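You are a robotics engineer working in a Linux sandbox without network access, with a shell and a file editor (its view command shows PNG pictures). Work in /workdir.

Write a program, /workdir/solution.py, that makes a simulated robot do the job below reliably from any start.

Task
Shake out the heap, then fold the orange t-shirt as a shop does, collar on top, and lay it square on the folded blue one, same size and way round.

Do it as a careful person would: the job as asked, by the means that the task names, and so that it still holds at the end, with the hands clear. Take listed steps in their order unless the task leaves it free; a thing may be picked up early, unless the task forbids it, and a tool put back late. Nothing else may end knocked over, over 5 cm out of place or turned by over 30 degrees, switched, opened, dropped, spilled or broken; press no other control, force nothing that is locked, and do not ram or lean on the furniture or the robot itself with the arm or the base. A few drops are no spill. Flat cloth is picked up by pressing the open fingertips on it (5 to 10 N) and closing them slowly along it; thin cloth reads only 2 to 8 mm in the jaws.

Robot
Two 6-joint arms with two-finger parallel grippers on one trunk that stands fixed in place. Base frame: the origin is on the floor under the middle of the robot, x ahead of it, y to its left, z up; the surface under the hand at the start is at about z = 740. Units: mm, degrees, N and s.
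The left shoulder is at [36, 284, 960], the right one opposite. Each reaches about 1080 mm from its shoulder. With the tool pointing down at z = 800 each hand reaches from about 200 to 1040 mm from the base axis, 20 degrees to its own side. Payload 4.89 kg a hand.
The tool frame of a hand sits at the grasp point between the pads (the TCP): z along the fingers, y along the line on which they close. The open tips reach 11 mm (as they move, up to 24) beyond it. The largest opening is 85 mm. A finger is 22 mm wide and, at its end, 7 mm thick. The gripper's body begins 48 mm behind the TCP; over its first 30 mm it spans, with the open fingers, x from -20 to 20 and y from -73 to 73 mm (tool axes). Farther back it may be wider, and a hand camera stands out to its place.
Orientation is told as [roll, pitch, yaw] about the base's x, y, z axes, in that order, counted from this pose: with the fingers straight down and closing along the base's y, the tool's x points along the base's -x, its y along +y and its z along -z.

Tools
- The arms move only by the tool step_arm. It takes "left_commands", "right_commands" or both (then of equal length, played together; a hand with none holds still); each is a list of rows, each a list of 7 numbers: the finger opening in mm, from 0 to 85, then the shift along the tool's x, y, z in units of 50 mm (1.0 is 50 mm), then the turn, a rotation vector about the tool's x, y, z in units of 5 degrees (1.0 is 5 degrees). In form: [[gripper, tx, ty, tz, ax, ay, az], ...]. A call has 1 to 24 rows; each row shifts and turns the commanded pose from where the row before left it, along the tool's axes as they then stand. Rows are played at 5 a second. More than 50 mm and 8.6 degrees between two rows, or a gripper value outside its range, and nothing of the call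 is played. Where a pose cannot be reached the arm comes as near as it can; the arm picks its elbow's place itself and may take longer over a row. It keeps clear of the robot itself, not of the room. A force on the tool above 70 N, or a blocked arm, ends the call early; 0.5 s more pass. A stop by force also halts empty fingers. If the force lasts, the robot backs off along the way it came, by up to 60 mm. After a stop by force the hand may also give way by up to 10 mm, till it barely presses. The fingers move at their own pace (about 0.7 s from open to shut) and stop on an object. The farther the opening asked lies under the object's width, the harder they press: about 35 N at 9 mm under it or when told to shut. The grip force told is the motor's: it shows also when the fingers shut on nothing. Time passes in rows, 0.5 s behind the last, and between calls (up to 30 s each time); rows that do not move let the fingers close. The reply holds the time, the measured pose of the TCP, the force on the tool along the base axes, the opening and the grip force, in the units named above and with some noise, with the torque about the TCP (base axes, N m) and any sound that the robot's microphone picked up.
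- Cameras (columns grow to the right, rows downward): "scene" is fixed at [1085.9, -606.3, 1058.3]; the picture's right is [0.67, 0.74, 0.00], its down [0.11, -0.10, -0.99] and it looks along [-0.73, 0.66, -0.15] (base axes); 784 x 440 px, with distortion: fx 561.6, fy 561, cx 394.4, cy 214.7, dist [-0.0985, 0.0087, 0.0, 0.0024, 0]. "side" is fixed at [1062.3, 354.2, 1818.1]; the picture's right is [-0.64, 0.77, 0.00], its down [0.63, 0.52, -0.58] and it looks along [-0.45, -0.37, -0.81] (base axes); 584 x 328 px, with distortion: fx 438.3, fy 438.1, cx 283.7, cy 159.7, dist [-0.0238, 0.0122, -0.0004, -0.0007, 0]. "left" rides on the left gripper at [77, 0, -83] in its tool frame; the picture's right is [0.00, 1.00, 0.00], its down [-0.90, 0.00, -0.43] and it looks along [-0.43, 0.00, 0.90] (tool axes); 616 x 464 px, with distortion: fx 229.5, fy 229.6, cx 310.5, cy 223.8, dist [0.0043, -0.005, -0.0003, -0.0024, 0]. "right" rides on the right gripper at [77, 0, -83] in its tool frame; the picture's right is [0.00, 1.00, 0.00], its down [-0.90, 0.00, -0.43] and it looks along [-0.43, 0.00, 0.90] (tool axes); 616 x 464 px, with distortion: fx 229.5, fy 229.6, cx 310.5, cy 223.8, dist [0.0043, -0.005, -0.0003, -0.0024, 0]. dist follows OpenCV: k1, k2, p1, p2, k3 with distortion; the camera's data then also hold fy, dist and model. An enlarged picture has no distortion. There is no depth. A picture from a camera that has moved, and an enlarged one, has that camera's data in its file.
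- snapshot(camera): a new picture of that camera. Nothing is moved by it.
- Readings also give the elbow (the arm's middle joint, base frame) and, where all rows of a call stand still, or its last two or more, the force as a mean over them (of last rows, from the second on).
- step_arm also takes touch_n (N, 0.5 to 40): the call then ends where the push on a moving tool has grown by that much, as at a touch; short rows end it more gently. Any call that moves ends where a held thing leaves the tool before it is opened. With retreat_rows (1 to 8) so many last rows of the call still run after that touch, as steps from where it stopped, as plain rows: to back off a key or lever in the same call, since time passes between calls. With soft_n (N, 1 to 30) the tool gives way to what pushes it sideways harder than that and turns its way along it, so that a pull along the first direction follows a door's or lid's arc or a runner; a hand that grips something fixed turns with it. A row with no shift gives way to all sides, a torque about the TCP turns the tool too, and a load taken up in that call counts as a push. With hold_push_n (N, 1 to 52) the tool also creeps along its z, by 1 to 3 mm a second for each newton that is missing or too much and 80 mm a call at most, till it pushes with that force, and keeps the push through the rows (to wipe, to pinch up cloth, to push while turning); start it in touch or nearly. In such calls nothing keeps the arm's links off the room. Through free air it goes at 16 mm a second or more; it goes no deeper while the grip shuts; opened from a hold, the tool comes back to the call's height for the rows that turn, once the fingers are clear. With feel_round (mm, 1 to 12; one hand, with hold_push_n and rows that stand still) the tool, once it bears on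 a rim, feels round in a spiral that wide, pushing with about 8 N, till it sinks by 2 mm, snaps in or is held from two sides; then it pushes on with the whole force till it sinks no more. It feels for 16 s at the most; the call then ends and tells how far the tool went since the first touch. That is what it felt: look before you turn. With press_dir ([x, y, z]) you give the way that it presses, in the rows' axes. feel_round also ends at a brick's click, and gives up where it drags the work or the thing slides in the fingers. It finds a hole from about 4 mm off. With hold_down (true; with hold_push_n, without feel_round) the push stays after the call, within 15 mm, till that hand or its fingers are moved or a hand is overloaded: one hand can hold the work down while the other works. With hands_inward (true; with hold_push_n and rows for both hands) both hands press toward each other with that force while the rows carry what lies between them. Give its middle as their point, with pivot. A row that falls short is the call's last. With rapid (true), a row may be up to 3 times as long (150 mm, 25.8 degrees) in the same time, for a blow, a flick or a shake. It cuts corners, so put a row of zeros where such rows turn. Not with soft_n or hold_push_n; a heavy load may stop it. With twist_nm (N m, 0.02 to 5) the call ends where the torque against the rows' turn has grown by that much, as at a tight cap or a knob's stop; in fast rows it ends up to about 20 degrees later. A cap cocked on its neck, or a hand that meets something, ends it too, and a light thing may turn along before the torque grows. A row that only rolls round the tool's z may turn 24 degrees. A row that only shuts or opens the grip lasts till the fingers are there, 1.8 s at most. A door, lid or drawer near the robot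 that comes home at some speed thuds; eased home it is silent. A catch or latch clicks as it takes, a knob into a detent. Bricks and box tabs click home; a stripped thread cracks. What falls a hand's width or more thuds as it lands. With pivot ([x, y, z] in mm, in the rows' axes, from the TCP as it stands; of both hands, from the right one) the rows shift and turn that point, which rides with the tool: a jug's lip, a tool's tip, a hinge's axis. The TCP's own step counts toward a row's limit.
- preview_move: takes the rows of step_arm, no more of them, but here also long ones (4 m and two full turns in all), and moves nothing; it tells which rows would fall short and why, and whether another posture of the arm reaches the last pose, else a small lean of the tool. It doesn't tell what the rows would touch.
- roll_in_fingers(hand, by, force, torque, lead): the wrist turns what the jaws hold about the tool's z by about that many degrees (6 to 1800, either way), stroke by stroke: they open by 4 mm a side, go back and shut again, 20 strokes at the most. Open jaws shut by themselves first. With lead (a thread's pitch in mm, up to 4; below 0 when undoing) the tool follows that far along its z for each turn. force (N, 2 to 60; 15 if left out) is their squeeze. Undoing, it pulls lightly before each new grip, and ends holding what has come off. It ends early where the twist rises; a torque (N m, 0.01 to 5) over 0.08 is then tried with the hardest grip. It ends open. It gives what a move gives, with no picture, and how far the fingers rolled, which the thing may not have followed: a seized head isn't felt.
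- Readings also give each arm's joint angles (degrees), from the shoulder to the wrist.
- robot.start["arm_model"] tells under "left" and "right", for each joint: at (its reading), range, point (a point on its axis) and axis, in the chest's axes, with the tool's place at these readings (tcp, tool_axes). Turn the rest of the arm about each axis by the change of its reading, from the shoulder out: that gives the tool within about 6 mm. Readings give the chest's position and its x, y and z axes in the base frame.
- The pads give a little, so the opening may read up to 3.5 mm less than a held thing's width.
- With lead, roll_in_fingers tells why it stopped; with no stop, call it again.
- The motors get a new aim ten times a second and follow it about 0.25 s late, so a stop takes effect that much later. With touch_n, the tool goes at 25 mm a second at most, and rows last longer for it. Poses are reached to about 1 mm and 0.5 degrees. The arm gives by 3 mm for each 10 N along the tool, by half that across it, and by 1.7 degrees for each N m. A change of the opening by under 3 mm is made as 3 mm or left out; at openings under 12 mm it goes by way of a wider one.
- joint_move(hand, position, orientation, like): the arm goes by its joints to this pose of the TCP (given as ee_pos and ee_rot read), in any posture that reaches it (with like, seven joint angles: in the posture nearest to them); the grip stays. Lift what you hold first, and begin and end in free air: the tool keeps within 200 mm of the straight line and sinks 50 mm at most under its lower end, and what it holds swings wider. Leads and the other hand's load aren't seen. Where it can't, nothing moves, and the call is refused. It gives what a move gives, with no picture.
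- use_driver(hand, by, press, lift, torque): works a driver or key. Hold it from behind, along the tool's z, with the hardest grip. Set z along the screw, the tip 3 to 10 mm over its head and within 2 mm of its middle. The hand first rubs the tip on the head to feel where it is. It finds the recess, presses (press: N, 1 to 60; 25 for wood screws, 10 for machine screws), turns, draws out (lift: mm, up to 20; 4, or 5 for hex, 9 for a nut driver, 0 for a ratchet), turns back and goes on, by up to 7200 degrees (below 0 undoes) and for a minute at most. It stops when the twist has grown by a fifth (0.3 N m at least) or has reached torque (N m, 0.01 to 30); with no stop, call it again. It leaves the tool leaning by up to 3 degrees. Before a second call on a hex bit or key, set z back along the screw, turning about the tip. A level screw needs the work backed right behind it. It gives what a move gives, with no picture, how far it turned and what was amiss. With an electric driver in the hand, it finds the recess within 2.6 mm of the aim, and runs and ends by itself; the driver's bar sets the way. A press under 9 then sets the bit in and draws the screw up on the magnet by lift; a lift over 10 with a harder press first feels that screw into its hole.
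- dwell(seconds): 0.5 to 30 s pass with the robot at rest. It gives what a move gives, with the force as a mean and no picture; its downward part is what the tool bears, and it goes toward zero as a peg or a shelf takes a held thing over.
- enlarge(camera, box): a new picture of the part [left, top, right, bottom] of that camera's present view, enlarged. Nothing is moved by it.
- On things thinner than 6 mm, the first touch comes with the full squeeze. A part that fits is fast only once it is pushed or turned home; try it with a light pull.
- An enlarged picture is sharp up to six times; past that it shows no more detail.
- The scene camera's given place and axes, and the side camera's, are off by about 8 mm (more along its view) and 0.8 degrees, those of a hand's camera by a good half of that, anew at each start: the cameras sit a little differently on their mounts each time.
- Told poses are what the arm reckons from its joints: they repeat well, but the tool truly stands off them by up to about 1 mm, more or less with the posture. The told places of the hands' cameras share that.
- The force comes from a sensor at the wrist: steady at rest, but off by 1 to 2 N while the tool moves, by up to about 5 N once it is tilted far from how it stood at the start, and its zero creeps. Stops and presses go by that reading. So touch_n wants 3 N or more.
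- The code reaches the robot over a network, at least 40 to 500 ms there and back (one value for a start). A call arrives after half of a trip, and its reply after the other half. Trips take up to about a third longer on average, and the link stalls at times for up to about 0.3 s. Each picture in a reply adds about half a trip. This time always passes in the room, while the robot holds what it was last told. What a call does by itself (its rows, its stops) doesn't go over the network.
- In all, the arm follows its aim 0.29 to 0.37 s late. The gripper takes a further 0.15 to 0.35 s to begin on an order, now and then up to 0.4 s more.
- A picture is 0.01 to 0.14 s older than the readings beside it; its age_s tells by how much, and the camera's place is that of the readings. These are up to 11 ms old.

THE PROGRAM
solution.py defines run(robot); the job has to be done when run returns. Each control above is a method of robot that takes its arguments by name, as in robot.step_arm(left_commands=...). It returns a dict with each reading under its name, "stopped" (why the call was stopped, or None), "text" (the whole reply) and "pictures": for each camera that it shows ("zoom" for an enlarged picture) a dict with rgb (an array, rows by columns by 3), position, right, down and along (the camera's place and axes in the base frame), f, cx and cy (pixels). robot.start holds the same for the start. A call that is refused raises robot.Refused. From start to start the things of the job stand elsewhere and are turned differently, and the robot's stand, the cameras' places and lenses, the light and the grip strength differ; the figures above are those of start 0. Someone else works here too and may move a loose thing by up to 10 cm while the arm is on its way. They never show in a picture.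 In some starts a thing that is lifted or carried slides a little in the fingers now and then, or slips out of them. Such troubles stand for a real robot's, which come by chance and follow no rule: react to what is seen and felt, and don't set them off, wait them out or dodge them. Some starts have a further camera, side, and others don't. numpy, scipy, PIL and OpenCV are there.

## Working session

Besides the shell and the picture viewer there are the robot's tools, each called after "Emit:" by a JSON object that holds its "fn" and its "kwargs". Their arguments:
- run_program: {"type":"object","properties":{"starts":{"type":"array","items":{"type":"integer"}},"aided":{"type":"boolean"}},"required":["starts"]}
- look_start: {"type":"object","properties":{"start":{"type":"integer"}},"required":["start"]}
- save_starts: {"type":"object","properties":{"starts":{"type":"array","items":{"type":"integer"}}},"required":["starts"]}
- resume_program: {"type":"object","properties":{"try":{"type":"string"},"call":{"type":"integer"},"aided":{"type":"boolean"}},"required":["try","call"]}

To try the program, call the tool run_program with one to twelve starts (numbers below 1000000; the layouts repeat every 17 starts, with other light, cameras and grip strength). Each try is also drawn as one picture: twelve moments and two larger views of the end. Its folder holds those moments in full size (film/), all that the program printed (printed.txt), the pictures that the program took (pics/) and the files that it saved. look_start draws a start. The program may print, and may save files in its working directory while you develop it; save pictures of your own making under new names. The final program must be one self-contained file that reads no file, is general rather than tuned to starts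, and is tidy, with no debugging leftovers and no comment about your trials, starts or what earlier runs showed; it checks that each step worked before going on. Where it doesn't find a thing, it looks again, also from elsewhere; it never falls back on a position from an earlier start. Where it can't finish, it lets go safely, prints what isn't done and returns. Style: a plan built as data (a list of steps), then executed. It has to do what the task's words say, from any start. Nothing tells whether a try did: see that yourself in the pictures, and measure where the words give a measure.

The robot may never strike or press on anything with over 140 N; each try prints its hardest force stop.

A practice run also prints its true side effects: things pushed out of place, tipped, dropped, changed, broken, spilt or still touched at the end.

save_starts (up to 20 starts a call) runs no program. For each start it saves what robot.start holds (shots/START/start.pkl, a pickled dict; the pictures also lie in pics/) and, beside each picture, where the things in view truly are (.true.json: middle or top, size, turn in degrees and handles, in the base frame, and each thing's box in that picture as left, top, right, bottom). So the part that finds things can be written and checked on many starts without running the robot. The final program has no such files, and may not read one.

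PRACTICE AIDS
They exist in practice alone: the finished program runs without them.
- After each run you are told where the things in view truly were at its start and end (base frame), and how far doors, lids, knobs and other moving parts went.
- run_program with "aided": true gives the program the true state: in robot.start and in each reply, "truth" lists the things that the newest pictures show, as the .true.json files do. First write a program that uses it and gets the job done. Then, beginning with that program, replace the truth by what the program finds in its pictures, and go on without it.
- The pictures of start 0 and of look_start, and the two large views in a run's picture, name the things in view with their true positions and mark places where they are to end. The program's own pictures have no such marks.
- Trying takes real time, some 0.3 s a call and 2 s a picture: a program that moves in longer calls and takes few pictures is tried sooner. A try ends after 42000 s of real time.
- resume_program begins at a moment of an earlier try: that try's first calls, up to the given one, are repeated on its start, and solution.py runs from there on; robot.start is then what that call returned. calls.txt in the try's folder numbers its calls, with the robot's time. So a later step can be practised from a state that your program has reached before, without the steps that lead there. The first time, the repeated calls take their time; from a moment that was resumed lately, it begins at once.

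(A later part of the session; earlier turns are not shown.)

View /workdir/w/o.jpg

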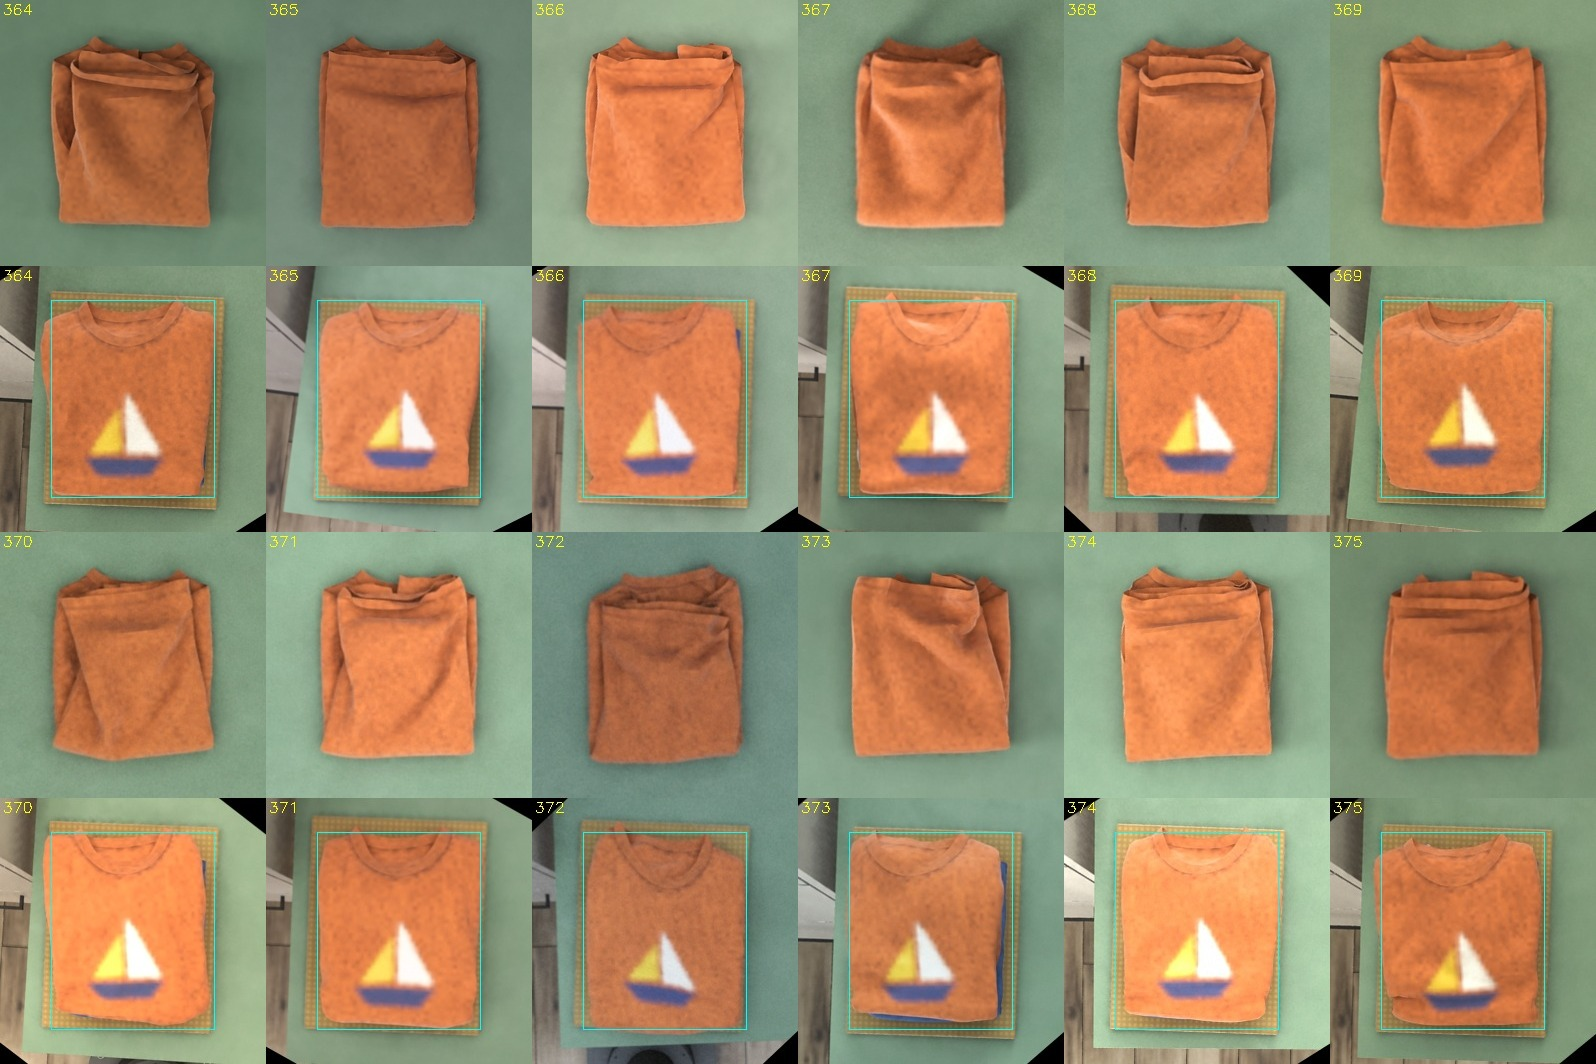

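```bash
cd /workdir && md5sum solution.py solution_037.py && wc -l solution.py && python3 -c "import ast;ast.parse(open('solution.py').read());print('ok')" && grep -nE "open\(|truth|imwrite|pickle|np\.load|np\.save" solution.py | head; ls
```

```text
63bebfd64f4f4bfde76e3f4f7921830e  solution.py
63bebfd64f4f4bfde76e3f4f7921830e  solution_037.py
1323 solution.py
ok
mk.sh
pics
runs
s
s_012
s_016
s_018
s_020
s_021
s_023
s_025
s_026
s_028
s_029
s_037
shots
solution.py
solution_024.py
solution_028.py
solution_029.py
solution_037.py
start0
w
```

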